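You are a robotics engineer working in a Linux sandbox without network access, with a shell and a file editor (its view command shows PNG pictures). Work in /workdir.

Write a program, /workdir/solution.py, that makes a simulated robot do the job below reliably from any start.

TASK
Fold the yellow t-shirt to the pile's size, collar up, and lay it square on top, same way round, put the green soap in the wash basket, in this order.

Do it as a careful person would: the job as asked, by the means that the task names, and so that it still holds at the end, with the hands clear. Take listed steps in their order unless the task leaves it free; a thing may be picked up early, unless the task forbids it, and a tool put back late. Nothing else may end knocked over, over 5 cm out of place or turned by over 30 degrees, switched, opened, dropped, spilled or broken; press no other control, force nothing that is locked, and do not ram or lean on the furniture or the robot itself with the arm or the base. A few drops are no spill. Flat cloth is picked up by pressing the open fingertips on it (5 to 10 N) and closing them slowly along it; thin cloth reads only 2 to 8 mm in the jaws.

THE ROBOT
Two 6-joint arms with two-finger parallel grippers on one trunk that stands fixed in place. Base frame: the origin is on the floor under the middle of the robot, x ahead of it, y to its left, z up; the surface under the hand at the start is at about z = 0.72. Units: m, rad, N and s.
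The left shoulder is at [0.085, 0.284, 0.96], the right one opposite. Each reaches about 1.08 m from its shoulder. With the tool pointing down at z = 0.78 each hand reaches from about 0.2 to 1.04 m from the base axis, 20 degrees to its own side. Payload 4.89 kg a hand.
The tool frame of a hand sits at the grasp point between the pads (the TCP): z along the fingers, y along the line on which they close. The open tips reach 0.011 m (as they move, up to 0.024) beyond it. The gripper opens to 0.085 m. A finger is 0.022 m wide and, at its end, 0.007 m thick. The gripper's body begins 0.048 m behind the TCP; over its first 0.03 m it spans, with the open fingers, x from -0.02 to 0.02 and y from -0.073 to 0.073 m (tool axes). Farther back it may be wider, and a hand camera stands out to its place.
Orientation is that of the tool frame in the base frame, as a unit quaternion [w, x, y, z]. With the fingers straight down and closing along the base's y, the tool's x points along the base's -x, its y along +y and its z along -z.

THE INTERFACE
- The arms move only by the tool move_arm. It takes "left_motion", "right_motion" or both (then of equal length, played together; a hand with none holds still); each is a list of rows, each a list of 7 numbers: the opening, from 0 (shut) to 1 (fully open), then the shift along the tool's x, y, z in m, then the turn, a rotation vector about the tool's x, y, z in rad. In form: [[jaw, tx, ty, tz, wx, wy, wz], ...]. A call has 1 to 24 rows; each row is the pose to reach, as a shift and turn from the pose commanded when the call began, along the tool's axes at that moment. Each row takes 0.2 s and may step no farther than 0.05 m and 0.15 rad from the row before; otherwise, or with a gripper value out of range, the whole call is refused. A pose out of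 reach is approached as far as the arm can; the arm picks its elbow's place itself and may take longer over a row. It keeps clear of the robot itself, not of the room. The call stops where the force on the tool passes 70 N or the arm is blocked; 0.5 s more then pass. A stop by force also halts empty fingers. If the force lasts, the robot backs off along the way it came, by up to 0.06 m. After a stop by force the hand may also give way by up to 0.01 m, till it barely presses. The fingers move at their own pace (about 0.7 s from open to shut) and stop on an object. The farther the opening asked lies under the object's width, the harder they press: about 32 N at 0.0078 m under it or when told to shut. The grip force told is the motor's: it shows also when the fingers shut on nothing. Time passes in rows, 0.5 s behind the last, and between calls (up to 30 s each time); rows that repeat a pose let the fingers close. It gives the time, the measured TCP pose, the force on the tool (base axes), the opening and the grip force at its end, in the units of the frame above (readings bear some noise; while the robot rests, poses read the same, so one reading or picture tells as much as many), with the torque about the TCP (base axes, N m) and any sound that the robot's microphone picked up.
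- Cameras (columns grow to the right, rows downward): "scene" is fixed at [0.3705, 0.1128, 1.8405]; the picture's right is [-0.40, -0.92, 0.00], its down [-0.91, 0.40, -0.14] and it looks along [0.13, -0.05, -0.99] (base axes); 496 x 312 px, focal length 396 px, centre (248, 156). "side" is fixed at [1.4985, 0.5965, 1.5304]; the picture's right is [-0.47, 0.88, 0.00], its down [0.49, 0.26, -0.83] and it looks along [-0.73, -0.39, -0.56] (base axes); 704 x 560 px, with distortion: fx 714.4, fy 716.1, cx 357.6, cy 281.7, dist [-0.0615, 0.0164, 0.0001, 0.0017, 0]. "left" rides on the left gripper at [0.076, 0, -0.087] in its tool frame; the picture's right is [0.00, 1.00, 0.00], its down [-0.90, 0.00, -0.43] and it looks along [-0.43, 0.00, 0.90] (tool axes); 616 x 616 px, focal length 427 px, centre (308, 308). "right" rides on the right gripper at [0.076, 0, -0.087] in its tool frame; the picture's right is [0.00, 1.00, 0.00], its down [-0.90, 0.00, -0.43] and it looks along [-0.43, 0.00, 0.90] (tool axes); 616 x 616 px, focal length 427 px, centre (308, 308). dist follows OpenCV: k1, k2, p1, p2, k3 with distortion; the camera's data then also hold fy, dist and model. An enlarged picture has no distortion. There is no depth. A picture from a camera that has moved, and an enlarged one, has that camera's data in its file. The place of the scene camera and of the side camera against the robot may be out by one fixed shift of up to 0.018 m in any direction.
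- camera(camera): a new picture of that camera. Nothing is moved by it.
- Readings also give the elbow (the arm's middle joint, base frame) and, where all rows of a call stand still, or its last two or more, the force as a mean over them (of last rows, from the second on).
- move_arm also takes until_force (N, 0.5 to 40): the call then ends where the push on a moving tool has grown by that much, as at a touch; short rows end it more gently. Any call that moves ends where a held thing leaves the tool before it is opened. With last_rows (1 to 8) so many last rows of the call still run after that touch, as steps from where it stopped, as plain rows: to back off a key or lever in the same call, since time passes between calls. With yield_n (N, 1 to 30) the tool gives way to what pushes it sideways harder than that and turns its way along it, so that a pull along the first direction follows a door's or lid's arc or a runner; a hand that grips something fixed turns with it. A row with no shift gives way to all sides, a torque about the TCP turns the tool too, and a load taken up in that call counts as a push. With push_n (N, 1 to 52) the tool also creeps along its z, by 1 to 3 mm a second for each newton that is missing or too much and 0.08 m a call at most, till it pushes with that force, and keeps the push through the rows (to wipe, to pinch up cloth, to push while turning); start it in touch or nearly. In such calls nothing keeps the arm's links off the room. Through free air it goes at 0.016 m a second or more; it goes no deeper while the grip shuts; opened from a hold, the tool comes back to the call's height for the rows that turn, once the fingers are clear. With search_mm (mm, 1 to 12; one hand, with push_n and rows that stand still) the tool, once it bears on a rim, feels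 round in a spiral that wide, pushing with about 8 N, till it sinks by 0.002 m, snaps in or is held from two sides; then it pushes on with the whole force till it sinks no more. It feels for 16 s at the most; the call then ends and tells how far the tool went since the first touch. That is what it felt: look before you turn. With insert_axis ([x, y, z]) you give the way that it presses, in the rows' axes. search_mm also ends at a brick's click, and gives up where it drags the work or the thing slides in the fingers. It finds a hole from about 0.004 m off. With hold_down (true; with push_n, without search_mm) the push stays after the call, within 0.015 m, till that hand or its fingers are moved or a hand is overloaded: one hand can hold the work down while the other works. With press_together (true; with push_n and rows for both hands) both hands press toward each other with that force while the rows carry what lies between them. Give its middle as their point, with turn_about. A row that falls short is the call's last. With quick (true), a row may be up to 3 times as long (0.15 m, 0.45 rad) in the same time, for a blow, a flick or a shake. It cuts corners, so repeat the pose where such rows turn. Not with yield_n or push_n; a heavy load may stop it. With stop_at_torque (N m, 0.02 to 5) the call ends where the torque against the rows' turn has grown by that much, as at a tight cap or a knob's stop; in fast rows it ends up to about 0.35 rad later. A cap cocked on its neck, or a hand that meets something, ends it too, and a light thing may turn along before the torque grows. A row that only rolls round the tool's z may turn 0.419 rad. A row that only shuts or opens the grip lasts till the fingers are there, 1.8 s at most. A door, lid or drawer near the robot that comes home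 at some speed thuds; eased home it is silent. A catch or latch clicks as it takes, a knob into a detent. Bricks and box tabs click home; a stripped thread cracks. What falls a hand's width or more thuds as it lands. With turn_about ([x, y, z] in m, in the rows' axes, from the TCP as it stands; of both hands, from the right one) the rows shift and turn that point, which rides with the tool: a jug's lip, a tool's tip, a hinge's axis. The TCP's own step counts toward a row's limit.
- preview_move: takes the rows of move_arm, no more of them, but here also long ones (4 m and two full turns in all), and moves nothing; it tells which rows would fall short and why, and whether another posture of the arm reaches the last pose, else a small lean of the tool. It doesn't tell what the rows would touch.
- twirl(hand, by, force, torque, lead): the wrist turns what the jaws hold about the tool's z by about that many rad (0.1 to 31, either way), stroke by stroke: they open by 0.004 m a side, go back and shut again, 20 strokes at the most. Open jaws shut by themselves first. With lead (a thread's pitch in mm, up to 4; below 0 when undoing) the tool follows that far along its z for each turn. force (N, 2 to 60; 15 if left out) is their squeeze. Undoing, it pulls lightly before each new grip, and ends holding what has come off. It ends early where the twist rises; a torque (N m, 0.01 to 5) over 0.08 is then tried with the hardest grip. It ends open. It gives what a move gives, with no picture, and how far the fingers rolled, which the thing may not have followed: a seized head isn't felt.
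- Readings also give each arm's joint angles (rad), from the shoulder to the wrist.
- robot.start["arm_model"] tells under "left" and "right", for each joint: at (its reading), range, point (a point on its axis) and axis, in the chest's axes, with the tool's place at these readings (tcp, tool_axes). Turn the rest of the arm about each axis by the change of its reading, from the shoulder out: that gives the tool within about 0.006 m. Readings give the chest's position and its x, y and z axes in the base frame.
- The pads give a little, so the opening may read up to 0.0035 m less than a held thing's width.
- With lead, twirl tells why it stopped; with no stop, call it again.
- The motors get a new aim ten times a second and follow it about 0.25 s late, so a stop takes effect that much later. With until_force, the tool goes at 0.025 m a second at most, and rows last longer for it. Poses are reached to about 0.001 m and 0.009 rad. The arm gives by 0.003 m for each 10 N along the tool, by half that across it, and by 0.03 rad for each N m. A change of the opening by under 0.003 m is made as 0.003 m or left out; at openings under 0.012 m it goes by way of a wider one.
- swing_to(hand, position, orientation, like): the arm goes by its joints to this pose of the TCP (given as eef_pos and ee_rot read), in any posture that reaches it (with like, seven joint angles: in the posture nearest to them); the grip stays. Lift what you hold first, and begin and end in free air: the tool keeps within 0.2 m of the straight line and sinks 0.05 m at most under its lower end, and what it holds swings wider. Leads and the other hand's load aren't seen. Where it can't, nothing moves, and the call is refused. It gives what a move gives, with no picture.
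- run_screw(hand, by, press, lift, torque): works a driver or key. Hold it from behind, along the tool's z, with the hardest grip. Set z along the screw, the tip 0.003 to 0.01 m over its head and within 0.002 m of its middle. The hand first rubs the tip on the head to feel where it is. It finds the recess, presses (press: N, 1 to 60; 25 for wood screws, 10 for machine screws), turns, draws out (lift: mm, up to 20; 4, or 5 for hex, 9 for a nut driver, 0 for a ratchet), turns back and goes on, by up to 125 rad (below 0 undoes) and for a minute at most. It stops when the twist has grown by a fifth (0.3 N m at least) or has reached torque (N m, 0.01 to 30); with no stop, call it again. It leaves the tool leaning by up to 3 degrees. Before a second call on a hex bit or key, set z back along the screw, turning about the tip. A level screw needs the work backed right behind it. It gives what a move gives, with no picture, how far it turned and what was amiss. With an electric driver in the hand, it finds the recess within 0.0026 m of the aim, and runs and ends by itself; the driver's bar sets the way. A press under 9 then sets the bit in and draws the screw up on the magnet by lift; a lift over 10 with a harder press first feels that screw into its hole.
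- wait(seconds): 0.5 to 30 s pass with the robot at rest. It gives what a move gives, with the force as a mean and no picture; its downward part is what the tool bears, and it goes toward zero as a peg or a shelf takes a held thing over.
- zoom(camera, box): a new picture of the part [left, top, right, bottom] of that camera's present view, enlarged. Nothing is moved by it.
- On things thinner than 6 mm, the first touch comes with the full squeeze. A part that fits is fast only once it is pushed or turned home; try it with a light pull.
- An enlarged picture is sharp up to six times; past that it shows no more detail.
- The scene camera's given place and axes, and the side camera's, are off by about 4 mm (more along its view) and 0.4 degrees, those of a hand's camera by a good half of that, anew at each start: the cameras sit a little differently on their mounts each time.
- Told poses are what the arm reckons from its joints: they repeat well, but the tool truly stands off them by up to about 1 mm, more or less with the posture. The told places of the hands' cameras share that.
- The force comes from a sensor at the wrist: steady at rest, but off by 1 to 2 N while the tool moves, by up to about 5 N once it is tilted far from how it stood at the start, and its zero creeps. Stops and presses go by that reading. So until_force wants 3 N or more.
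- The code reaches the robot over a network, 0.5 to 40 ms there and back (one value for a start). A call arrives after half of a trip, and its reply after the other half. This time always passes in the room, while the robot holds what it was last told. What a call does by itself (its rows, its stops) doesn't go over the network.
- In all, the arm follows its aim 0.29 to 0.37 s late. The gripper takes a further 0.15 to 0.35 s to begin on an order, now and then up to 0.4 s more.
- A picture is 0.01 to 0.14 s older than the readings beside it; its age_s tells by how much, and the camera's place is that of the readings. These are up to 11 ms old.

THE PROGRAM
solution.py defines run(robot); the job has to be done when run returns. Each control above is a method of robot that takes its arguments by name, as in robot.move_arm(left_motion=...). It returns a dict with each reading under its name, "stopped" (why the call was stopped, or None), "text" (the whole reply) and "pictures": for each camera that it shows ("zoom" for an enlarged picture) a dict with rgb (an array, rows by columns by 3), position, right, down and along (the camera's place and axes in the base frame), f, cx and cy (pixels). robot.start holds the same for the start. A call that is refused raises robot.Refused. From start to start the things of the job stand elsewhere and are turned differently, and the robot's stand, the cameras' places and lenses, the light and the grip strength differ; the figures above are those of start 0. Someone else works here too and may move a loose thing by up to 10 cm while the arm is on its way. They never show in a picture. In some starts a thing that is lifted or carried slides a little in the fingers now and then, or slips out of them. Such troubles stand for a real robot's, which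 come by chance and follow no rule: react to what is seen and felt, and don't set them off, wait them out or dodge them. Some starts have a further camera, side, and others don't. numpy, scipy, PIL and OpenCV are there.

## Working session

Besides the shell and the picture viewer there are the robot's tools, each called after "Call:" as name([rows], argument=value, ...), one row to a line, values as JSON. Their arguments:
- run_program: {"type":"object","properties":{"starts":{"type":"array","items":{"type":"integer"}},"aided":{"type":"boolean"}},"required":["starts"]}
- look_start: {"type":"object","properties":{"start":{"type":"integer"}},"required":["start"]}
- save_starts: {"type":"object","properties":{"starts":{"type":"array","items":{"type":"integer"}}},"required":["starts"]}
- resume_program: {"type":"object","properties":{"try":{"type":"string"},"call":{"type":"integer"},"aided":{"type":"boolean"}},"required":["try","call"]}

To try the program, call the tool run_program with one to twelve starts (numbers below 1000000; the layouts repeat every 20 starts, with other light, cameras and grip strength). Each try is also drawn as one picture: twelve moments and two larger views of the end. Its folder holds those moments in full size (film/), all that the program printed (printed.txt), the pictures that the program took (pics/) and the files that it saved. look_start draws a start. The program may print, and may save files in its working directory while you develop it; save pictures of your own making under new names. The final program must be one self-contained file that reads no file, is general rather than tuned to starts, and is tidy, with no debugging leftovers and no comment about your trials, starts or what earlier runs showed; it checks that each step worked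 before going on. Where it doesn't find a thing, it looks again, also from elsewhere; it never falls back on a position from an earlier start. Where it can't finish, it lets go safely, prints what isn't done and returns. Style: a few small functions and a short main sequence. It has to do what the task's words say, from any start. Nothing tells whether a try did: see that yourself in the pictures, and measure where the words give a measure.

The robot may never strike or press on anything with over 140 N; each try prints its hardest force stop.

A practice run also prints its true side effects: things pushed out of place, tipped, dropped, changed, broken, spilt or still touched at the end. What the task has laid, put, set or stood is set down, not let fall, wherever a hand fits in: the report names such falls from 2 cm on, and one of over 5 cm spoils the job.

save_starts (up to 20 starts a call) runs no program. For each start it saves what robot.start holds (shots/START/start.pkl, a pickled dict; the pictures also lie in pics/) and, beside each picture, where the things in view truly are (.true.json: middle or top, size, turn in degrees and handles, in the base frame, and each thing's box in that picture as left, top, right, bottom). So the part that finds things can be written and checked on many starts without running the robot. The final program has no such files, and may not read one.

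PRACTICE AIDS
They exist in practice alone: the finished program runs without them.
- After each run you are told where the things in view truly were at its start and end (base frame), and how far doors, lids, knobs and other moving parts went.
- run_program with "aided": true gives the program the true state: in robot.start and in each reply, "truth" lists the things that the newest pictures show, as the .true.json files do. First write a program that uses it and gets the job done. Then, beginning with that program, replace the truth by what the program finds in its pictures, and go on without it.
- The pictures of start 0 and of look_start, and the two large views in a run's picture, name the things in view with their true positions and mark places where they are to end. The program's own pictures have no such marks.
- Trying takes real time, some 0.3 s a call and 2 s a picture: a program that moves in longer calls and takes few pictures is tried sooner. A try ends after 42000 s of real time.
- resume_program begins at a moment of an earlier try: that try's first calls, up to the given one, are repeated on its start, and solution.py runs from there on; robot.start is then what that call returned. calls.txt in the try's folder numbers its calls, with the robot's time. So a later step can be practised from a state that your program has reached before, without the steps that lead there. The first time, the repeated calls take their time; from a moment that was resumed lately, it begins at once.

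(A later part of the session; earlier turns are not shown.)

```bash
cd /workdir; cat dev/main.py
```

```text
"""Fold the yellow t-shirt onto its pile, then put the green soap in the wash basket.

The shirt lies face up, so every fold goes under: two hands pinch the fold line, lift it until
the part beyond hangs free, and lay it back. The last fold is laid straight onto the pile.
"""
import re
from collections import namedtuple

import cv2
import numpy as np
from scipy.spatial import cKDTree
from scipy.spatial.transform import Rotation
from scipy.stats import theilslopes

HANDS = ('left', 'right')
SIDE = {'left': 1, 'right': -1}
OTHER = {'left': 'right', 'right': 'left'}
TABLE = 0.72          # height of the table top
OPEN = 0.085          # widest opening of the jaws
TIPS = 0.024          # how far the nearly shut fingers reach beyond the TCP
CAMERA = np.array([0.076, 0.0, -0.087])   # a hand camera's place in the tool frame
SHEET = 0.0016        # what one pinched sheet of cloth reads in the jaws
SIDE_PINCH = 0.045    # opening from which a side fold is pinched up
SIDE_PRESS = 8.0      # and the force on the fingertips meanwhile
HALF_PINCH = 0.06     # the same for the fold across the strip
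HALF_PRESS = 10.0
HALF_APART = 0.046    # each hand's distance from the middle of the strip at that fold
HALF_LEAN = 0.14      # and its outward lean, which keeps the wrists apart
SPRING = 0.018        # how much wider the side folds become as they relax
SOAP_HEIGHT = 0.036
BASKET_HEIGHT = 0.06
LEEWAY = 0.05         # room kept under the carried soap, which may slide down in the fingers
ARC = False
EXTRA = 0.0
VIEWPOINTS = [(0.52, 0.0), (0.45, -0.4), (0.75, -0.35), (0.62, 0.4), (0.75, 0.0), (0.35, 0.3)]

Pose = namedtuple('Pose', 'position rotation')
Shirt = namedtuple('Shirt', 'frame outline')
Pile = namedtuple('Pile', 'frame length width height')
Box = namedtuple('Box', 'frame length width')


class Unfinished(Exception):
    """A step could not be done."""


class Frame:
    """Axes on the table: u along a thing, v to its left, z up from the table top."""

    def __init__(self, origin=(0.0, 0.0), yaw=0.0):
        self.origin, self.yaw = np.array(origin, float), yaw
        self.axes = np.array([[np.cos(yaw), np.sin(yaw)], [-np.sin(yaw), np.cos(yaw)]])

    def base(self, points):
        return self.origin + np.asarray(points) @ self.axes

    def local(self, points):
        return (np.asarray(points) - self.origin) @ self.axes.T

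    def pose(self, u, v, z, turn=0.0, lean=(0.0, 0.0)):
        """Fingertips at (u, v, z), closing along v but for `turn`; the hand leans to +u and +v."""
        rotation = (Rotation.from_euler('z', self.yaw) * Rotation.from_rotvec([-lean[1], lean[0], 0])
                    * Rotation.from_euler('yz', [np.pi, turn]))
        return Pose(np.append(self.base([u, v]), TABLE + z) - rotation.apply([0, 0, TIPS]), rotation)


def drawn_back(pose, distance):
    return Pose(pose.position - pose.rotation.apply([0, 0, distance]), pose.rotation)


# ---------------------------------------------------------------- moving

class Arms:
    """Moves the hands through waypoints, each a dict from hand to pose."""

    def __init__(self, robot):
        self.robot, self.state = robot, robot.start
        self.jaw = {hand: OPEN for hand in HANDS}

    def pose(self, hand):
        return Pose(np.array(self.state[hand + '_eef_pos']),
                    Rotation.from_quat(np.roll(self.state[hand + '_ee_rot'], -1)))

    def tips(self, hand):
        """How high the fingertips of an upright hand are above the table."""
        return self.pose(hand).position[2] - TIPS - TABLE

    def holds(self, hand, thickness=SHEET / 2):
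        return self.state[hand + '_opening'] > thickness

    def motion(self, track):
        """The rows that take the hands from where they are along `track`."""
        rows = {}
        for hand in track[0]:
            position, rotation = self.pose(hand)
            back = rotation.inv()
            rows[hand + '_motion'] = [
                [self.jaw[hand] / OPEN, *back.apply(point[hand].position - position).tolist(),
                 *(back * point[hand].rotation).as_rotvec().tolist()] for point in track]
        return rows

    def reaches(self, *waypoints):
        return 'fall short' not in self.robot.preview_move(**self.motion(waypoints))['text']

    def next_rows(self, waypoints, step):
        """Up to one call's worth of even steps, and the waypoints that are left after them."""
        here, track = {hand: self.pose(hand) for hand in waypoints[0]}, []
        for index, goal in enumerate(waypoints):
            shift = {h: goal[h].position - here[h].position for h in here}
            turn = {h: (here[h].rotation.inv() * goal[h].rotation).as_rotvec() for h in here}
            count = 1 + int(max(max(np.linalg.norm(shift[h]) / step, np.linalg.norm(turn[h]) / 0.14)
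                                for h in here))
            for share in np.arange(1, count + 1) / count:
                if len(track) == 24:
                    return track, waypoints[index:]
                track.append({h: Pose(here[h].position + share * shift[h],
                                      here[h].rotation * Rotation.from_rotvec(share * turn[h]))
                              for h in here})
            here = goal
        return track, ()

    def play(self, rows, as_motion, **options):
        """Plays rows, and returns why they were stopped; cloth that only shifts in the jaws is no reason."""
        while True:
            self.state = self.robot.move_arm(**as_motion(rows), **options)
            stopped = self.state['stopped']
            slip = re.search(r'row (\d+) \((\w+) hand\): the held thing left', stopped or '')
            if slip:
                self.state = self.robot.wait(seconds=1)
            if not (slip and self.holds(slip[2])):
                return stopped
            rows = rows[int(slip[1]) - 1:]

    def try_move(self, *waypoints, step=0.048, jaw=None, **options):
        """Moves, and returns why the robot stopped early, if it did."""
        if jaw is not None:
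            self.jaw.update(dict.fromkeys(waypoints[0], jaw))
        stopped = None
        while waypoints and not stopped:
            track, waypoints = self.next_rows(waypoints, step)
            stopped = self.play(track, self.motion, **options)
        return stopped

    def move(self, *waypoints, **options):
        stopped = self.try_move(*waypoints, **options)
        if stopped:
            raise Unfinished(stopped)

    def lower(self, hands, height=0.0):
        """Goes straight down until the hands or what they hold touch something."""
        down = [0, 0, min(map(self.tips, hands)) - height]
        goal = {hand: Pose(self.pose(hand).position - down, self.pose(hand).rotation) for hand in hands}
        return self.try_move(goal, step=0.002, until_force=4)

    def grip(self, hands, openings, **options):
        """Takes the jaws through these openings while the hands stay where they are."""
        self.play([[float(opening) / OPEN, 0, 0, 0, 0, 0, 0] for opening in openings],
                  lambda rows: {hand + '_motion': rows for hand in hands}, **options)
        self.jaw.update(dict.fromkeys(hands, float(openings[-1])))


def aside(hand):
    """A place on the hand's own side, out of the other's way and view."""
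    return Frame().pose(0.5, 0.45 * SIDE[hand], 0.3)


# ---------------------------------------------------------------- seeing

def colour_masks(rgb):
    """Masks of the yellow cloth, the brown basket and what is green."""
    hsv = cv2.cvtColor(cv2.GaussianBlur(rgb, (3, 3), 0).astype(np.float32) / 255, cv2.COLOR_RGB2HSV)
    hue, saturation, value = np.moveaxis(hsv, -1, 0)
    cloth = (hue > 37) & (hue < 70) & (saturation > 0.6) & (value > 0.35)
    divide = np.clip(np.median(hue[cloth]) - 9, 32, 42) if cloth.sum() > 3000 else 42
    return {'yellow': (hue > divide) & (hue < 72) & (saturation > 0.42) & (value > 0.12),
            'brown': (hue > 5) & (hue <= divide) & (saturation > 0.3) & (value > 0.08),
            'green': (hue > 90) & (hue < 170) & (saturation > 0.25) & (value > 0.15)}


def on_plane(picture, pixels, height):
    """Where the rays through these pixels meet the level `height` above the table."""
    x, y = ((pixels + 0.5 - [picture['cx'], picture['cy']]) / picture['f']).T
    rays = np.outer(x, picture['right']) + np.outer(y, picture['down']) + picture['along']
    eye = np.array(picture['position'])
    return eye[:2] + rays[:, :2] * ((TABLE + height - eye[2]) / rays[:, 2:])


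def in_full_view(picture, pixels):
    """Whether a contour keeps clear of the picture's border and of the open fingers."""
    rows, columns = picture['rgb'].shape[:2]
    x, y = ((pixels - [picture['cx'], picture['cy']]) / picture['f']).T
    return (pixels.min() > 1 and (pixels < [columns - 2, rows - 2]).all()
            and not ((y > 0.16) & (np.abs(x) > 0.31)).any())


def patches(picture, colour, height, area):
    """(outline on the table, whether it is seen whole) of each patch whose area is in range."""
    masks = colour_masks(picture['rgb'])
    mask = cv2.morphologyEx(masks[colour].astype(np.uint8), cv2.MORPH_OPEN, np.ones((3, 3), np.uint8))
    found = []
    for contour in cv2.findContours(mask, cv2.RETR_EXTERNAL, cv2.CHAIN_APPROX_NONE)[0]:
        pixels = contour[:, 0]
        outline, whole = on_plane(picture, pixels, height), in_full_view(picture, pixels)
        if not area[0] * (1 if whole else 0.4) < cv2.contourArea(outline.astype(np.float32)) < area[1]:
            continue
        around = cv2.drawContours(np.zeros_like(mask), [contour], -1, 1, 31) > mask
        if colour == 'yellow' or masks['yellow'][around].mean() < 0.6:     # else it is a print on a shirt
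            found.append((outline, whole))
    return found


def view_pose(spot, height):
    """A pose whose camera has `spot` in the middle of its free field, from `height` above it."""
    back = 0.0 if height < 0.5 else 0.2
    rotation = Frame().pose(0, 0, 0, lean=(0.21 - 0.85 * np.arctan2(back, height), 0)).rotation
    return Pose(np.array([spot[0] - back, spot[1], TABLE + height]) - rotation.apply(CAMERA), rotation)


def look(arms, spot, height):
    """A picture from above `spot`, taken by the hand on that side."""
    hand = 'left' if spot[1] > -0.13 else 'right'
    spot = np.array(spot, float)
    for _ in range(8):
        if arms.reaches({hand: view_pose(spot, height), OTHER[hand]: aside(OTHER[hand])}):
            break
        spot += 0.15 * (np.array([0.55, 0.3 * SIDE[hand]]) - spot)
    arms.move({hand: view_pose(spot, height), OTHER[hand]: aside(OTHER[hand])}, jaw=OPEN)
    return arms.robot.camera(camera=hand)['pictures'][hand]


def find(arms, name, guess, colour, top, area, distance):
    """The outline of a thing, looked for at `guess`, and elsewhere if it is not there."""
    for spot in [guess] + sorted(VIEWPOINTS, key=lambda point: np.linalg.norm(np.subtract(point, guess))):
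        for _ in range(3):
            found = patches(look(arms, spot, top + distance), colour, top, area)
            if not found:
                break
            outline, whole = min(found, key=lambda patch: np.linalg.norm(middle(patch[0]) - spot))
            if whole and np.linalg.norm(middle(outline) - spot) < 0.15 * distance:
                return outline
            spot = middle(outline)
    raise Unfinished(f'the {name} was not found')


def middle(outline):
    return (outline.min(axis=0) + outline.max(axis=0)) / 2


def span(points, u):
    """The right and left edge of an outline at `u`."""
    v = points[np.abs(points[:, 0] - u) < 0.006, 1]
    return np.array([v.min(), v.max()])


def fit_box(outline):
    """The smallest rectangle round an outline; its u runs along it, away from the robot."""
    corners = cv2.boxPoints(cv2.minAreaRect(outline.astype(np.float32))).astype(float)
    short, long = sorted((corners[1] - corners[0], corners[2] - corners[1]), key=np.linalg.norm)
    yaw = (np.arctan2(long[1], long[0]) + np.pi / 2) % np.pi - np.pi / 2
    return Box(Frame(corners.mean(axis=0), yaw), np.linalg.norm(long), np.linalg.norm(short))


def fit_shirt(outline, yaw=0.0):
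    """A symmetric outline in its own frame: u runs up its middle line from the near end."""
    frame = Frame(middle(outline), yaw)
    for _ in range(4):
        points = frame.local(outline)
        u = np.arange(points[:, 0].min() + 0.035, points[:, 0].max() - 0.05, 0.005)
        v = np.array([span(points, at).mean() for at in u])
        slope = theilslopes(v, u)[0]
        frame = Frame(frame.base([0, np.median(v - slope * u)]), frame.yaw + np.arctan(slope))
    points = frame.local(outline)
    near_end = np.median(points[(np.abs(points[:, 1]) < 0.07) & (points[:, 0] < 0), 0])
    frame = Frame(frame.base([near_end, 0]), frame.yaw)
    return Shirt(frame, frame.local(outline))


def follow(frame, template, outline):
    """The frame in which `template` lies on `outline`, and the share of it that does."""
    tree = cKDTree(outline)
    for reach in np.geomspace(0.06, 0.005, 40):
        distance, nearest = tree.query(frame.base(template))
        close = distance <= max(reach, np.median(distance))
        ours, theirs = template[close], outline[nearest[close]]
        moments = (ours - ours.mean(axis=0)).T @ (theirs - theirs.mean(axis=0))
        yaw = np.arctan2(moments[0, 1] - moments[1, 0], np.trace(moments))
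        frame = Frame(theirs.mean(axis=0) - Frame(yaw=yaw).base(ours.mean(axis=0)), yaw)
    return frame, np.mean(distance < 0.01)


def find_cloth(arms, guess):
    return find(arms, 't-shirt', guess, 'yellow', 0.006, (0.06, 0.25), 0.55)


def find_pile(arms, guess, height):
    outline = find(arms, 'pile', guess, 'yellow', height - 0.012, (0.028, 0.075), 0.42)
    frame, points = fit_shirt(outline, fit_box(outline).frame.yaw)
    length, width = np.ptp(points, axis=0)
    return Pile(Frame(frame.base([middle(points)[0], 0]), frame.yaw), length, width, height)


def measure_pile(arms):
    """Finds the pile, feels how high it is, and measures it at that height."""
    pile = find_pile(arms, VIEWPOINTS[1], 0.04)
    for _ in range(3):
        frame = pile.frame
        arms.move({'right': frame.pose(0, 0, 0.16)}, {'right': frame.pose(0, 0, 0.075)}, jaw=0.03)
        felt = arms.lower(['right'], 0.005)
        height = arms.tips('right') if felt else pile.height
        arms.move({'right': frame.pose(0, 0, 0.16)})
        pile = find_pile(arms, frame.origin, height)
        if felt and np.linalg.norm(pile.frame.origin - frame.origin) < 0.03:
            return pile
    raise Unfinished('the top of the pile was not felt')


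# ---------------------------------------------------------------- folding

def pinch(arms, poses, opening, force):
    """Presses the open fingertips on the cloth and draws them together, until each hand holds."""
    for attempt in range(4):
        arms.move({hand: drawn_back(pose, 0.004) for hand, pose in poses.items()}, jaw=opening)
        arms.grip(poses, [opening] * 6, push_n=force)
        arms.grip(poses, np.arange(opening - 0.0036, 0.0125, -0.0036), push_n=force)
        arms.grip(poses, [0.0])
        enough = SHEET * (1.7 if attempt < 2 else 0.7)
        poses = {hand: pose for hand, pose in poses.items() if not arms.holds(hand, enough)}
        if not poses:
            return
        arms.grip(poses, [opening])
        arms.move({hand: drawn_back(pose, 0.012) for hand, pose in poses.items()})
        opening, force = min(opening + 0.007, OPEN), force + 1.5
    raise Unfinished('the cloth could not be pinched up')


def let_go(arms, opening=0.035):
    arms.grip(HANDS, [opening])
    arms.move({hand: drawn_back(arms.pose(hand), 0.05) for hand in HANDS}, step=0.03)


def fold_side(arms, shirt, side, line, lift):
    """Folds under what lies beyond `line` on the left (side 1) or right (-1) of the shirt."""
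    far, near = HANDS[::side]
    beside = shirt.outline[np.abs(side * shirt.outline[:, 1] - line - SIDE_PINCH / 2) < 0.004]
    along = {far: beside[:, 0].max() - 0.018, near: 0.028}

    def hands(v, z, tilt=0.0):
        return {far: shirt.frame.pose(along[far], side * v, z, lean=(0, side * tilt)),
                near: shirt.frame.pose(along[near], side * v, z, lean=(0.4 * tilt, 0.7 * side * tilt))}

    apart = {hand: shirt.frame.pose(along[hand], side * line + 0.14 * SIDE[hand], 0.18) for hand in HANDS}
    arms.move(apart, hands(line, 0.07), hands(line, 0.025), jaw=SIDE_PINCH)
    pinch(arms, hands(line, 0.004), SIDE_PINCH, SIDE_PRESS)
    lifted = hands(max(line - lift - 0.01, -line + 0.01) if side < 0 else line - lift - 0.01, lift, 0.3)
    laid = hands(line + 0.01 + 0.005 * side, 0.016, 0.6)
    radius = 2 * line - SIDE_PINCH / 2 - 0.005
    rising = [hands(radius * np.cos(0.7) - line, radius * np.sin(0.7), 0.15)] if side < 0 and ARC else []
    if arms.try_move(hands(line - 0.01, 0.025), *rising, lifted, lifted, laid, step=0.027):
        arms.move(laid, step=0.027)
    let_go(arms)
    arms.move(hands(line, 0.12), apart)


def fold_sides(arms, shirt, width):
    """Folds both sides under, and returns the strip that is left."""
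    frame, outline = shirt
    line = (width - SPRING) / 2 + 0.005
    lifts = {1: outline[:, 1].max() - line + 0.03, -1: 2 * line - 0.01 + EXTRA}     # the second spares the first fold
    for side in (1, -1):
        template = outline[side * outline[:, 1] < 0.03]
        for _ in range(3):
            fold_side(arms, Shirt(frame, shirt.outline), side, line, min(lifts[1], lifts[side]) - SIDE_PINCH / 2)
            seen = find_cloth(arms, frame.base([middle(outline)[0], 0]))
            frame, fit = follow(frame, template, seen)
            outline = frame.local(seen)
            if fit < 0.85:
                raise Unfinished('the shirt no longer lies flat')
            if (side * outline[:, 1]).max() < line + 0.045:
                break
        else:
            raise Unfinished('a side of the shirt would not fold under')
    return fit_shirt(seen, frame.yaw)


def pair(frame, u, z, lean=0.0, left_lean=HALF_LEAN, apart=HALF_APART):
    """Both hands side by side across a strip, closing along it, their cameras outward."""
    return {'left': frame.pose(u, apart, z, -np.pi / 2, (lean, left_lean)),
            'right': frame.pose(u, -apart, z, np.pi / 2, (lean, -HALF_LEAN))}


def first_in_reach(arms, before, choices):
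    """The first of these waypoints that the arms reach by way of `before`."""
    for choice in choices:
        if arms.reaches(*before, choice):
            return choice
    raise Unfinished('the pile is out of reach')


def carry_cloth(arms, *waypoints, step=0.035):
    arms.move(*waypoints, step=step)
    if not all(map(arms.holds, HANDS)):
        raise Unfinished('the shirt slipped out of the fingers')


def fold_onto_pile(arms, strip, pile):
    """Lifts the strip by its middle and lays it, the hem half under, on the pile."""
    upper = pile.length + 0.004
    u = strip.outline[:, 0].max() - upper
    fold = Frame(strip.frame.base([u, span(strip.outline, u).mean()]), strip.frame.yaw)
    hanging = upper - HALF_PINCH / 2
    high = pile.height + hanging + 0.03
    end = -pile.length / 2 + HALF_PINCH / 2 - 0.008
    start = end + hanging + 0.025

    arms.move(pair(fold, 0, 0.18, apart=0.14), pair(fold, 0, 0.08), pair(fold, 0, 0.035), jaw=HALF_PINCH)
    lifted = pair(fold, 0, high)
    above = first_in_reach(arms, [lifted], (pair(pile.frame, start, high, -0.4, out)
                                            for out in (HALF_LEAN, 0.3, 0.5, 0.7)))
    leans = [(lean, out) for lean in (-0.4, -0.1, 0.2, 0.4, 0.6, 0.8) for out in (HALF_LEAN, 0.4)]
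    lean = next((lean for lean in leans if arms.reaches(
        lifted, above, pair(pile.frame, end - 0.025, pile.height + 0.02, *lean))), leans[-1])
    touching = {hand: Pose(pose.position - [0, 0, 0.03], pose.rotation) for hand, pose in above.items()}

    pinch(arms, pair(fold, 0, 0.01), HALF_PINCH, HALF_PRESS)
    carry_cloth(arms, pair(fold, 0, 0.03), lifted)
    carry_cloth(arms, above)
    arms.move(touching, pair(pile.frame, end, pile.height + 0.02, *lean), step=0.025)
    let_go(arms, 0.04)
    arms.move(above)


def check_stack(arms, pile):
    """Prints it if the folded shirt does not lie square on the pile."""
    points = pile.frame.local(find(arms, 'pile', pile.frame.origin, 'yellow', pile.height + 0.015, (0.028, 0.12), 0.42))
    over = (np.abs(points).max(axis=0) - [pile.length / 2, pile.width / 2]).max()
    if over > 0.025:
        print(f'Not done well: the folded shirt stands {100 * over:.1f} cm over the edge of the pile.')


# ---------------------------------------------------------------- the soap

def find_soap(arms, guess):
    return fit_box(find(arms, 'soap', guess, 'green', SOAP_HEIGHT, (0.0015, 0.009), 0.27))


def find_basket(arms, guess):
    return fit_box(find(arms, 'wash basket', guess, 'brown', BASKET_HEIGHT, (0.035, 0.1), 0.42))


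def lies_in(basket, soap):
    return (np.abs(basket.frame.local(soap.frame.origin)) < [basket.length / 2, basket.width / 2]).all()


def direction(start, goal):
    return (goal - start) / max(np.linalg.norm(goal - start), 0.001)


def hover_over(arms, hand, soap):
    """Brings the open fingers just over the soap; False if it is no longer there."""
    arms.move(*({hand: soap.frame.pose(0, 0, z), OTHER[hand]: aside(OTHER[hand])} for z in (0.14, 0.09)),
              jaw=min(soap.width + 0.022, OPEN))
    arms.try_move({hand: soap.frame.pose(0, 0, 0.05)}, until_force=6)
    found = patches(arms.robot.camera(camera=hand)['pictures'][hand], 'green', SOAP_HEIGHT, (0.0015, 0.012))
    return any(np.linalg.norm(middle(outline) - soap.frame.origin) < 0.02 for outline, _ in found)


def grasp(arms, hand, soap):
    """Takes the soap across its width; False if the fingers do not get round it."""
    opening = arms.jaw[hand]
    arms.try_move({hand: soap.frame.pose(0, 0, 0.005)}, until_force=6)
    if arms.tips(hand) < SOAP_HEIGHT / 2:
        arms.grip([hand], [0.0])
        if arms.holds(hand, soap.width / 2):
            return True
        arms.grip([hand], [opening])
    return False


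def draw_clear(arms, hand, soap, way):
    """Slides the soap by its top that way, out from what kept the fingers from it."""
    arms.move({hand: soap.frame.pose(0, 0, 0.1)})
    arms.move({hand: soap.frame.pose(0, 0, 0.07)}, jaw=0.02)
    if arms.lower([hand], SOAP_HEIGHT / 2):
        position, rotation = arms.pose(hand)
        arms.try_move({hand: Pose(position + [*(0.05 * way), 0], rotation)}, step=0.008, push_n=5)


def set_down(arms, hand, soap, via, spot, height):
    """Carries the soap low to `via`, on to `spot` at `height`, and sets it down.

    False if it slipped out on the way, or came down on a rim and was taken back to `via`.
    """
    via, spot = Frame(via, soap.frame.yaw), Frame(spot, soap.frame.yaw)
    route = soap.frame.pose(0, 0, LEEWAY), via.pose(0, 0, LEEWAY), via.pose(0, 0, height), spot.pose(0, 0, height)
    carried = not arms.try_move(*({hand: pose} for pose in route), step=0.035)
    if arms.holds(hand):
        arms.lower([hand])
    if arms.holds(hand) and arms.tips(hand) > BASKET_HEIGHT - 0.005:
        carried = False
        arms.try_move({hand: spot.pose(0, 0, height)}, {hand: via.pose(0, 0, height)}, step=0.035)
        arms.lower([hand])
    carried = carried and arms.holds(hand)
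    arms.grip([hand], [min(soap.width + 0.022, OPEN)])
    return carried


def put_soap_in_basket(arms, pile, relay):
    """The left hand sets the soap in the basket; what it cannot reach, the right brings to `relay`."""
    here, goal, set_in = VIEWPOINTS[2], VIEWPOINTS[3], False
    for _ in range(10):
        basket, soap = find_basket(arms, goal), find_soap(arms, here)
        here, goal = soap.frame.origin, basket.frame.origin
        if set_in and lies_in(basket, soap):
            return
        hand = 'left' if here[1] > -0.13 and arms.reaches({'left': soap.frame.pose(0, 0, 0.005)}) else 'right'
        if not hover_over(arms, hand, soap):
            pass
        elif not grasp(arms, hand, soap):
            obstacle = min(goal, pile.frame.origin, key=lambda point: np.linalg.norm(point - here))
            draw_clear(arms, hand, soap, direction(here, goal) if lies_in(basket, soap) else direction(obstacle, here))
        elif hand == 'left':
            before_rim = goal + direction(goal, here) * min(np.linalg.norm(goal - here), 0.27)
            set_in = set_down(arms, hand, soap, before_rim, goal, BASKET_HEIGHT + LEEWAY + 0.01)
        else:
            u, v = pile.frame.local(here)
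            past_pile = pile.frame.base([max(u, pile.length / 2 + 0.09), v])
            set_down(arms, hand, soap, past_pile, relay, LEEWAY)
        here = arms.pose(hand).position[:2]
        arms.move({hand: drawn_back(arms.pose(hand), 0.12)})
    raise Unfinished('the soap could not be carried to the basket')


# ---------------------------------------------------------------- the job

def let_go_safely(arms):
    """Lowers what is held until it touches, opens the hands and takes them away."""
    holding = [hand for hand in HANDS if arms.jaw[hand] == 0.0 and arms.holds(hand)]
    if holding:
        arms.lower(holding, 0.01)
    arms.grip(HANDS, [OPEN])
    arms.try_move({hand: drawn_back(arms.pose(hand), 0.1) for hand in HANDS})
    arms.try_move({hand: aside(hand) for hand in HANDS})


def run(robot):
    arms = Arms(robot)
    to_do = ['folding the t-shirt onto the pile', 'putting the soap in the wash basket']
    try:
        pile = measure_pile(arms)
        shirt = fit_shirt(find_cloth(arms, VIEWPOINTS[0]))
        strip = fold_sides(arms, shirt, pile.width)
        pile = find_pile(arms, pile.frame.origin, pile.height)
        fold_onto_pile(arms, strip, pile)
        check_stack(arms, pile)
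        to_do.pop(0)
        put_soap_in_basket(arms, pile, np.array([0.7, shirt.frame.origin[1]]))
        arms.move({hand: aside(hand) for hand in HANDS})
    except (Unfinished, robot.Refused) as reason:
        print(f'Not done: {" and ".join(to_do)} ({reason}).')
        let_go_safely(arms)
```

```bash
cd /workdir; ls -la runs/011_start4007 | head -20; tail -n 12 runs/011_start4007/calls.txt | cut -c1-300; echo; wc -l runs/011_start4007/log.txt; tail -n 30 runs/011_start4007/log.txt | cut -c1-400
```

```text
total 2776
drwxr-xr-x  4 agent agent    4096 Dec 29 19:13 .
drwxr-xr-x 85 agent agent    4096 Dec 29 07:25 ..
-rw-r--r--  1 agent agent  299863 Jan  1  1970 calls.txt
drwxr-xr-x  2 agent agent    4096 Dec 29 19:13 film
-rw-r--r--  1 agent agent 1038479 Jan  1  1970 film.png
-rw-r--r--  1 agent agent 1441796 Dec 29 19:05 log.txt
drwxr-xr-x  2 agent agent    4096 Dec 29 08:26 pics
-rw-r--r--  1 agent agent       0 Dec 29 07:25 printed.txt
-rw-r--r--  1 agent agent   31314 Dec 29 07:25 solution.py
12914 11692.1 s move_arm
12915 11693.0 s move_arm
12916 11693.9 s move_arm
12917 11694.8 s move_arm
12918 11695.7 s move_arm
12919 11696.6 s move_arm
12920 11697.5 s move_arm
12921 11698.4 s move_arm
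12922 11699.3 s move_arm
12923 11700.2 s move_arm
12924 11701.1 s move_arm
12925 11702.0 s move_arm

12904 runs/011_start4007/log.txt
m check_stack<_run_code {'until_force': 4} t=11675.0 w=41903 | r [256, -458, 884] F=[-1.3, 1.1, -0.7] o=34.7 g=0 
m check_stack<_run_code {'until_force': 4} t=11675.9 w=41906 | r [256, -458, 884] F=[-1.4, 1.4, -0.7] o=34.7 g=0 
m check_stack<_run_code {'until_force': 4} t=11676.8 w=41908 | r [256, -458, 884] F=[-1.4, 1.3, -0.7] o=34.7 g=0 
m check_stack<_run_code {'until_force': 4} t=11677.7 w=41911 | r [256, -458, 884] F=[-1.3, 1.4, -0.5] o=34.7 g=0 
m check_stack<_run_code {'until_force': 4} t=11678.6 w=41915 | r [256, -458, 884] F=[-1.3, 1.2, -0.3] o=34.7 g=0 
m check_stack<_run_code {'until_force': 4} t=11679.5 w=41918 | r [256, -458, 884] F=[-1.5, 1.3, -0.5] o=34.7 g=0 
m check_stack<_run_code {'until_force': 4} t=11680.4 w=41921 | r [256, -458, 884] F=[-1.3, 1.3, -0.6] o=34.7 g=0 
m check_stack<_run_code {'until_force': 4} t=11681.3 w=41924 | r [256, -458, 884] F=[-1.5, 1.3, -0.6] o=34.7 g=0 
m check_stack<_run_code {'until_force': 4} t=11682.2 w=41927 | r [256, -458, 884] F=[-1.3, 1.3, -0.5] o=34.7 g=0 
m check_stack<_run_code {'until_force': 4} t=11683.1 w=41930 | r [256, -458, 884] F=[-1.3, 1.3, -0.5] o=34.7 g=0 
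m check_stack<_run_code {'until_force': 4} t=11684.0 w=41932 | r [256, -458, 884] F=[-1.4, 1.2, -0.5] o=34.7 g=0 
m check_stack<_run_code {'until_force': 4} t=11684.9 w=41935 | r [256, -458, 884] F=[-1.4, 1.3, -0.6] o=34.7 g=0 
m check_stack<_run_code {'until_force': 4} t=11685.8 w=41938 | r [256, -458, 884] F=[-1.6, 1.3, -0.4] o=34.7 g=0 
m check_stack<_run_code {'until_force': 4} t=11686.7 w=41942 | r [256, -458, 884] F=[-1.2, 1.3, -0.7] o=34.7 g=0 
m check_stack<_run_code {'until_force': 4} t=11687.6 w=41945 | r [256, -458, 884] F=[-1.4, 1.4, -0.6] o=34.7 g=0 
m check_stack<_run_code {'until_force': 4} t=11688.5 w=41947 | r [256, -458, 884] F=[-1.6, 1.1, -0.5] o=34.7 g=0 
m check_stack<_run_code {'until_force': 4} t=11689.4 w=41950 | r [256, -458, 884] F=[-1.4, 1.3, -0.8] o=34.7 g=0 
m check_stack<_run_code {'until_force': 4} t=11690.3 w=41954 | r [256, -458, 884] F=[-1.4, 1.2, -0.4] o=34.7 g=0 
m check_stack<_run_code {'until_force': 4} t=11691.2 w=41958 | r [256, -458, 884] F=[-1.4, 1.3, -0.6] o=34.7 g=0 
m check_stack<_run_code {'until_force': 4} t=11692.1 w=41962 | r [256, -458, 884] F=[-1.7, 1.1, -0.7] o=34.7 g=0 
m check_stack<_run_code {'until_force': 4} t=11693.0 w=41965 | r [256, -458, 884] F=[-1.6, 1.1, -0.5] o=34.7 g=0 
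m check_stack<_run_code {'until_force': 4} t=11693.9 w=41969 | r [256, -458, 884] F=[-1.3, 1.4, -0.5] o=34.7 g=0 
m check_stack<_run_code {'until_force': 4} t=11694.8 w=41973 | r [256, -458, 884] F=[-1.3, 1.2, -0.6] o=34.7 g=0 
m check_stack<_run_code {'until_force': 4} t=11695.7 w=41978 | r [256, -458, 884] F=[-1.3, 1.3, -0.4] o=34.7 g=0 
m check_stack<_run_code {'until_force': 4} t=11696.6 w=41981 | r [256, -458, 884] F=[-1.3, 1.4, -0.5] o=34.7 g=0 
m check_stack<_run_code {'until_force': 4} t=11697.5 w=41984 | r [256, -458, 884] F=[-1.1, 1.0, -0.5] o=34.7 g=0 
m check_stack<_run_code {'until_force': 4} t=11698.4 w=41988 | r [256, -458, 884] F=[-1.2, 1.2, -0.5] o=34.7 g=0 
m check_stack<_run_code {'until_force': 4} t=11699.3 w=41992 | r [256, -458, 884] F=[-1.4, 1.2, -0.7] o=34.7 g=0 
m check_stack<_run_code {'until_force': 4} t=11700.2 w=41995 | r [256, -458, 884] F=[-1.2, 1.3, -0.5] o=34.7 g=0 
m check_stack<_run_code {'until_force': 4} t=11701.1 w=41998 | r [256, -458, 884] F=[-1.4, 1.4, -0.6] o=34.7 g=0 
```

```bash
cd /workdir; cat dev/log.py dev/v1.py dev/sum.py
```

```text
# ================= dev overlay
import os,re,sys,time,builtins
T0=time.time()
def start_no(): return int(re.search(r'start(\d+)',os.getcwd()).group(1))
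def note(*a):
    if 'start' not in os.getcwd(): return builtins.print(*a) if os.environ.get('V') else None
    with open('log.txt','a') as f: builtins.print(*a,file=f)
def mm(x): return np.round(np.array(x,float)*1000).astype(int).tolist()
class Spy:
    def __init__(s,r):
        s.r=r; s.start=r.start; s.Refused=r.Refused; s.truth={}; s.take(r.start); s.n=0; s.npre=0
    def take(s,rep):
        T={}
        for t in rep.get('truth') or []:
            if 'centre' in t and (t['name'] not in T or t['centre'][2]>T[t['name']]['centre'][2]): T[t['name']]=t
        s.truth.update(T)
    def move_arm(s,**k):
        L=s.r.move_arm(**k); s.n+=1; f=sys._getframe(1); names=[]
        while f and len(names)<7: names.append(f.f_code.co_name); f=f.f_back
        names=[n for n in names if n not in('play','lower','try_move','move','run','main_run','<module>','w')][:2]
        note('m','<'.join(names),{x:y for x,y in k.items() if 'motion' not in x} or '','t=%.1f w=%.0f'%(L['time_s'],time.time()-T0),*['| %s %s F=%s o=%.1f g=%.0f'%(h[0],mm(L[h+'_eef_pos']),L[h+'_force'],1e3*L[h+'_opening'],L[h+'_gripper_force']) for h in HANDS if h+'_motion' in k],'STOP '+L['stopped'] if L['stopped'] else '')
        if names and names[0] in('fold_side','fold_onto_pile','let_go','carry_cloth') and (names[0]=='let_go' and len(k['left_motion'])>1 or k['left_motion'][-1][0]==0):
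            P=(np.array(L['left_eef_pos'])+L['right_eef_pos'])/2; P[2]=(P[2]+0.72)/2
            s.zoom_at('side',P,0.27 if 'fold_side' in names else 0.19)
            if names[0]=='carry_cloth':
                d=np.subtract(L['left_eef_pos'],L['right_eef_pos']); F=PILE.frame if P[1]<-0.2 else Frame(P[:2],np.arctan2(d[1],d[0])-np.pi/2)
                report(s,F,'hang')
                if WAIT and P[1]<-0.2:
                    L=s.r.wait(seconds=WAIT); s.zoom_at('side',P,0.19); report(s,F,'hang2')
        return L
    def preview_move(s,**k):
        L=s.r.preview_move(**k); note('  pre',L['text'][:230].replace('\n',' ')) if 'fall short' in L['text'] else None; return L
    def wait(s,seconds): return s.r.wait(seconds=seconds)
    def camera(s,camera):
        L=s.r.camera(camera=camera); s.take(L); return L
    def zoom_at(s,c,P,rad):
        pic=s.start['pictures'].get(c) or s.start['pictures'].get('scene')
        if c not in s.start['pictures']: c='scene'
        d=np.array(P)-pic['position']; z=d@pic['along']; u=pic['cx']+pic['f']*(d@pic['right'])/z; v=pic['cy']+pic['f']*(d@pic['down'])/z; k=rad*pic['f']/z
        H,W=pic['rgb'].shape[:2]
        try: s.take(s.r.zoom(camera=c,box=[int(max(0,u-k)),int(max(0,v-k)),int(min(W,u+k)),int(min(H,v+k))]))
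        except s.Refused as e: note('zoom refused',e)
def true_shirt(S):
    c=np.array(S.truth['yellow t-shirt']['own_corners']); d=c[0]-c[1]; return Frame(((c[0]+c[1])/2)[:2],np.arctan2(d[1],d[0])-np.pi/2)
def true_pile(S):
    p=S.truth['folded yellow t-shirt']; return Frame(p['centre'][:2],np.radians(p['yaw']+90))
def diff(a,b): return 'du,dv %s dyaw %.1f'%(mm(b.local(a.origin)),np.degrees(a.yaw-b.yaw))
def report(S,F,tag):
    t=S.truth.get('yellow t-shirt')
    if not t: return
    f=lambda P:[mm([*F.local(p[:2]),p[2]-TABLE]) for p in P]
    note('##',tag,'outline',f(t['corners']),'own',f(t['own_corners']),'neck',f([t['neck']]),'top',t['top_z'],t['lies_open'])

main_run=run; _fs=fit_shirt; _fop=fold_onto_pile; _cs=check_stack; _fo=follow
def follow(frame,template,outline):
    f,q=_fo(frame,template,outline); P=f.local(outline); note('## follow',diff(f,frame),'fit %.2f'%q,[mm(span(P,u)) for u in (0.03,0.12,0.22,0.3,0.38)]); report(SPY,f,'fold1'); return f,q
WAIT=0; PAT=False
def fold_onto_pile(arms,strip,pile):
    global PILE; PILE=pile
    P=strip.outline; note('## strip len',mm(P[:,0].max()),[mm(span(P,u)) for u in (0.03,0.12,0.22,0.3,0.38)],'pile',mm(pile[1:]),diff(pile.frame,true_pile(SPY))); report(SPY,strip.frame,'strip')
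    SPY.zoom_at('side',[*strip.frame.base([0.22,0]),0.73],0.26); _fop(arms,strip,pile)
def check_stack(arms,pile):
    _cs(arms,pile); G=true_pile(SPY); SPY.zoom_at('side',[*G.origin,0.77],0.17); report(SPY,G,'end')
    if PAT:
        for u,v in ((-0.085,0.06),(-0.085,-0.06),(0.0,0.0)):
            arms.move({'right':pile.frame.pose(u,v,0.13)},{'right':pile.frame.pose(u,v,0.085)},jaw=0.035)
            arms.try_move({'right':pile.frame.pose(u,v,0.04)},step=0.004,until_force=4); note('## pat',mm(arms.tips('right')))
            arms.move({'right':pile.frame.pose(u,v,0.11)})
        _cs(arms,pile); SPY.zoom_at('side',[*G.origin,0.77],0.17); report(SPY,G,'end patted')
    note('## call',SPY.n)
def run(robot):
    global SPY
    SPY=Spy(robot); globals().update(VARIANTS.get(start_no(),{})); note('## variant',VARIANTS.get(start_no())); main_run(SPY)
def V(e,a,**k): return dict(EXTRA=e,ARC=a,**k)
VARIANTS={4000:V(0,False,PAT=True),4001:V(.015,False),4002:V(.03,False,PAT=True),4003:V(0,True),4004:V(.015,True,PAT=True),4005:V(.03,True),
 4006:V(.015,True),4007:V(.015,False,PAT=True),4008:V(.03,False),4009:V(0,True,PAT=True),4010:V(.015,True),4011:V(.03,True,PAT=True)}
import sys,glob,re
for d in sorted(glob.glob(f'/workdir/runs/{sys.argv[1]}_start*'),key=lambda d:int(d.split('start')[1])):
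    print('==',d.split('/')[-1]); out=''; prev=''
    for l in open(d+'/log.txt'):
        og=' '.join('%s%s/%s'%x for x in re.findall(r'\| (\w) \[.*?\] F=\[.*?\] o=([\d.]+) g=(\d+)',l))
        if l.startswith('##'):
            if out: print('  ',out); out=''
            if not re.search(sys.argv[2] if len(sys.argv)>2 else 'XXX',l): print('  ',l[3:].strip()[:260].replace(', ',','))
        elif 'STOP' in l and 'until_force' not in l: out+=' [STOP '+l.split('STOP')[1].strip()[11:75]+' '+og+']'
        elif l.startswith('m grip<pinch') and 'push_n' not in l and 'push_n' in prev: out+=' P('+og+')'
        elif l.startswith('m grip<let_go'): out+=' end('+pog+')'
        if l.startswith('m'): prev=l; pog=og
    print('  ',out,open(d+'/printed.txt').read()[:300])
```

```bash
cd /workdir; grep -n 'check_stack' runs/011_start4007/log.txt | head -20 | cut -c1-250; grep -n '## pat\|## end' runs/011_start4007/log.txt | cut -c1-300; sed -n '/check_stack/,$p' runs/011_start4007/log.txt | head -30 | cut -c1-200
```

```text
60:m check_stack  t=114.3 w=3656 | r [258, -458, 906] F=[-0.2, -0.3, 0.2] o=34.7 g=0 
61:m check_stack<_run_code {'until_force': 4} t=116.4 w=3663 | r [256, -458, 884] F=[0.2, 0.3, 0.3] o=34.7 g=0 
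62:m check_stack<_run_code {'until_force': 4} t=117.3 w=3666 | r [256, -458, 884] F=[0.2, 0.3, 0.3] o=34.7 g=0 
63:m check_stack<_run_code {'until_force': 4} t=118.2 w=3670 | r [256, -458, 884] F=[0.4, 0.2, 0.3] o=34.7 g=0 
64:m check_stack<_run_code {'until_force': 4} t=119.1 w=3673 | r [256, -458, 884] F=[0.3, 0.1, 0.4] o=34.7 g=0 
65:m check_stack<_run_code {'until_force': 4} t=120.0 w=3677 | r [256, -458, 884] F=[0.2, 0.3, 0.5] o=34.7 g=0 
66:m check_stack<_run_code {'until_force': 4} t=120.9 w=3680 | r [256, -458, 884] F=[0.3, 0.3, 0.5] o=34.7 g=0 
67:m check_stack<_run_code {'until_force': 4} t=121.8 w=3682 | r [256, -458, 884] F=[0.3, 0.4, 0.4] o=34.7 g=0 
68:m check_stack<_run_code {'until_force': 4} t=122.7 w=3685 | r [256, -458, 884] F=[0.4, 0.2, 0.3] o=34.7 g=0 
69:m check_stack<_run_code {'until_force': 4} t=123.6 w=3688 | r [256, -458, 884] F=[0.4, 0.0, 0.4] o=34.7 g=0 
70:m check_stack<_run_code {'until_force': 4} t=124.5 w=3691 | r [256, -458, 884] F=[0.2, 0.2, 0.3] o=34.7 g=0 
71:m check_stack<_run_code {'until_force': 4} t=125.4 w=3693 | r [256, -458, 884] F=[0.4, 0.3, 0.3] o=34.7 g=0 
72:m check_stack<_run_code {'until_force': 4} t=126.3 w=3696 | r [256, -458, 884] F=[0.3, 0.1, 0.3] o=34.7 g=0 
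73:m check_stack<_run_code {'until_force': 4} t=127.2 w=3699 | r [256, -458, 884] F=[0.3, 0.2, 0.4] o=34.7 g=0 
74:m check_stack<_run_code {'until_force': 4} t=128.1 w=3701 | r [256, -458, 884] F=[0.4, 0.1, 0.2] o=34.7 g=0 
75:m check_stack<_run_code {'until_force': 4} t=129.0 w=3704 | r [256, -458, 884] F=[0.4, 0.1, 0.3] o=34.7 g=0 
76:m check_stack<_run_code {'until_force': 4} t=129.9 w=3707 | r [256, -458, 884] F=[0.5, 0.3, 0.3] o=34.7 g=0 
77:m check_stack<_run_code {'until_force': 4} t=130.8 w=3710 | r [256, -458, 884] F=[0.4, 0.3, 0.2] o=34.7 g=0 
78:m check_stack<_run_code {'until_force': 4} t=131.8 w=3713 | r [256, -458, 884] F=[0.4, 0.1, 0.3] o=34.7 g=0 
79:m check_stack<_run_code {'until_force': 4} t=132.7 w=3716 | r [256, -458, 884] F=[0.3, 0.1, 0.4] o=34.7 g=0 
59:## end outline [[93, 81, 48], [-105, 84, 64], [-110, -87, 60], [89, -106, 52]] own [[69, 37, 44], [80, -58, 46], [33, 43, 65], [21, -19, 46]] neck [[96, -19, 43]] top 0.796 0.28
m check_stack  t=114.3 w=3656 | r [258, -458, 906] F=[-0.2, -0.3, 0.2] o=34.7 g=0 
m check_stack<_run_code {'until_force': 4} t=116.4 w=3663 | r [256, -458, 884] F=[0.2, 0.3, 0.3] o=34.7 g=0 
m check_stack<_run_code {'until_force': 4} t=117.3 w=3666 | r [256, -458, 884] F=[0.2, 0.3, 0.3] o=34.7 g=0 
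m check_stack<_run_code {'until_force': 4} t=118.2 w=3670 | r [256, -458, 884] F=[0.4, 0.2, 0.3] o=34.7 g=0 
m check_stack<_run_code {'until_force': 4} t=119.1 w=3673 | r [256, -458, 884] F=[0.3, 0.1, 0.4] o=34.7 g=0 
m check_stack<_run_code {'until_force': 4} t=120.0 w=3677 | r [256, -458, 884] F=[0.2, 0.3, 0.5] o=34.7 g=0 
m check_stack<_run_code {'until_force': 4} t=120.9 w=3680 | r [256, -458, 884] F=[0.3, 0.3, 0.5] o=34.7 g=0 
m check_stack<_run_code {'until_force': 4} t=121.8 w=3682 | r [256, -458, 884] F=[0.3, 0.4, 0.4] o=34.7 g=0 
m check_stack<_run_code {'until_force': 4} t=122.7 w=3685 | r [256, -458, 884] F=[0.4, 0.2, 0.3] o=34.7 g=0 
m check_stack<_run_code {'until_force': 4} t=123.6 w=3688 | r [256, -458, 884] F=[0.4, 0.0, 0.4] o=34.7 g=0 
m check_stack<_run_code {'until_force': 4} t=124.5 w=3691 | r [256, -458, 884] F=[0.2, 0.2, 0.3] o=34.7 g=0 
m check_stack<_run_code {'until_force': 4} t=125.4 w=3693 | r [256, -458, 884] F=[0.4, 0.3, 0.3] o=34.7 g=0 
m check_stack<_run_code {'until_force': 4} t=126.3 w=3696 | r [256, -458, 884] F=[0.3, 0.1, 0.3] o=34.7 g=0 
m check_stack<_run_code {'until_force': 4} t=127.2 w=3699 | r [256, -458, 884] F=[0.3, 0.2, 0.4] o=34.7 g=0 
m check_stack<_run_code {'until_force': 4} t=128.1 w=3701 | r [256, -458, 884] F=[0.4, 0.1, 0.2] o=34.7 g=0 
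m check_stack<_run_code {'until_force': 4} t=129.0 w=3704 | r [256, -458, 884] F=[0.4, 0.1, 0.3] o=34.7 g=0 
m check_stack<_run_code {'until_force': 4} t=129.9 w=3707 | r [256, -458, 884] F=[0.5, 0.3, 0.3] o=34.7 g=0 
m check_stack<_run_code {'until_force': 4} t=130.8 w=3710 | r [256, -458, 884] F=[0.4, 0.3, 0.2] o=34.7 g=0 
m check_stack<_run_code {'until_force': 4} t=131.8 w=3713 | r [256, -458, 884] F=[0.4, 0.1, 0.3] o=34.7 g=0 
m check_stack<_run_code {'until_force': 4} t=132.7 w=3716 | r [256, -458, 884] F=[0.3, 0.1, 0.4] o=34.7 g=0 
m check_stack<_run_code {'until_force': 4} t=133.6 w=3719 | r [256, -458, 884] F=[0.3, 0.2, 0.3] o=34.7 g=0 
m check_stack<_run_code {'until_force': 4} t=134.5 w=3721 | r [256, -458, 884] F=[0.4, 0.5, 0.2] o=34.7 g=0 
m check_stack<_run_code {'until_force': 4} t=135.4 w=3724 | r [256, -458, 884] F=[0.6, 0.2, 0.3] o=34.7 g=0 
m check_stack<_run_code {'until_force': 4} t=136.3 w=3727 | r [256, -458, 884] F=[0.3, 0.5, 0.2] o=34.7 g=0 
m check_stack<_run_code {'until_force': 4} t=137.2 w=3729 | r [256, -458, 884] F=[0.3, 0.2, 0.3] o=34.7 g=0 
m check_stack<_run_code {'until_force': 4} t=138.1 w=3731 | r [256, -458, 884] F=[0.2, 0.3, 0.3] o=34.7 g=0 
m check_stack<_run_code {'until_force': 4} t=139.0 w=3733 | r [256, -458, 884] F=[0.4, 0.3, 0.2] o=34.7 g=0 
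m check_stack<_run_code {'until_force': 4} t=139.9 w=3735 | r [256, -458, 884] F=[0.4, 0.3, 0.4] o=34.7 g=0 
m check_stack<_run_code {'until_force': 4} t=140.8 w=3738 | r [256, -458, 884] F=[0.3, 0.3, 0.2] o=34.7 g=0 
m check_stack<_run_code {'until_force': 4} t=141.7 w=3740 | r [256, -458, 884] F=[0.2, 0.4, 0.4] o=34.7 g=0 
```

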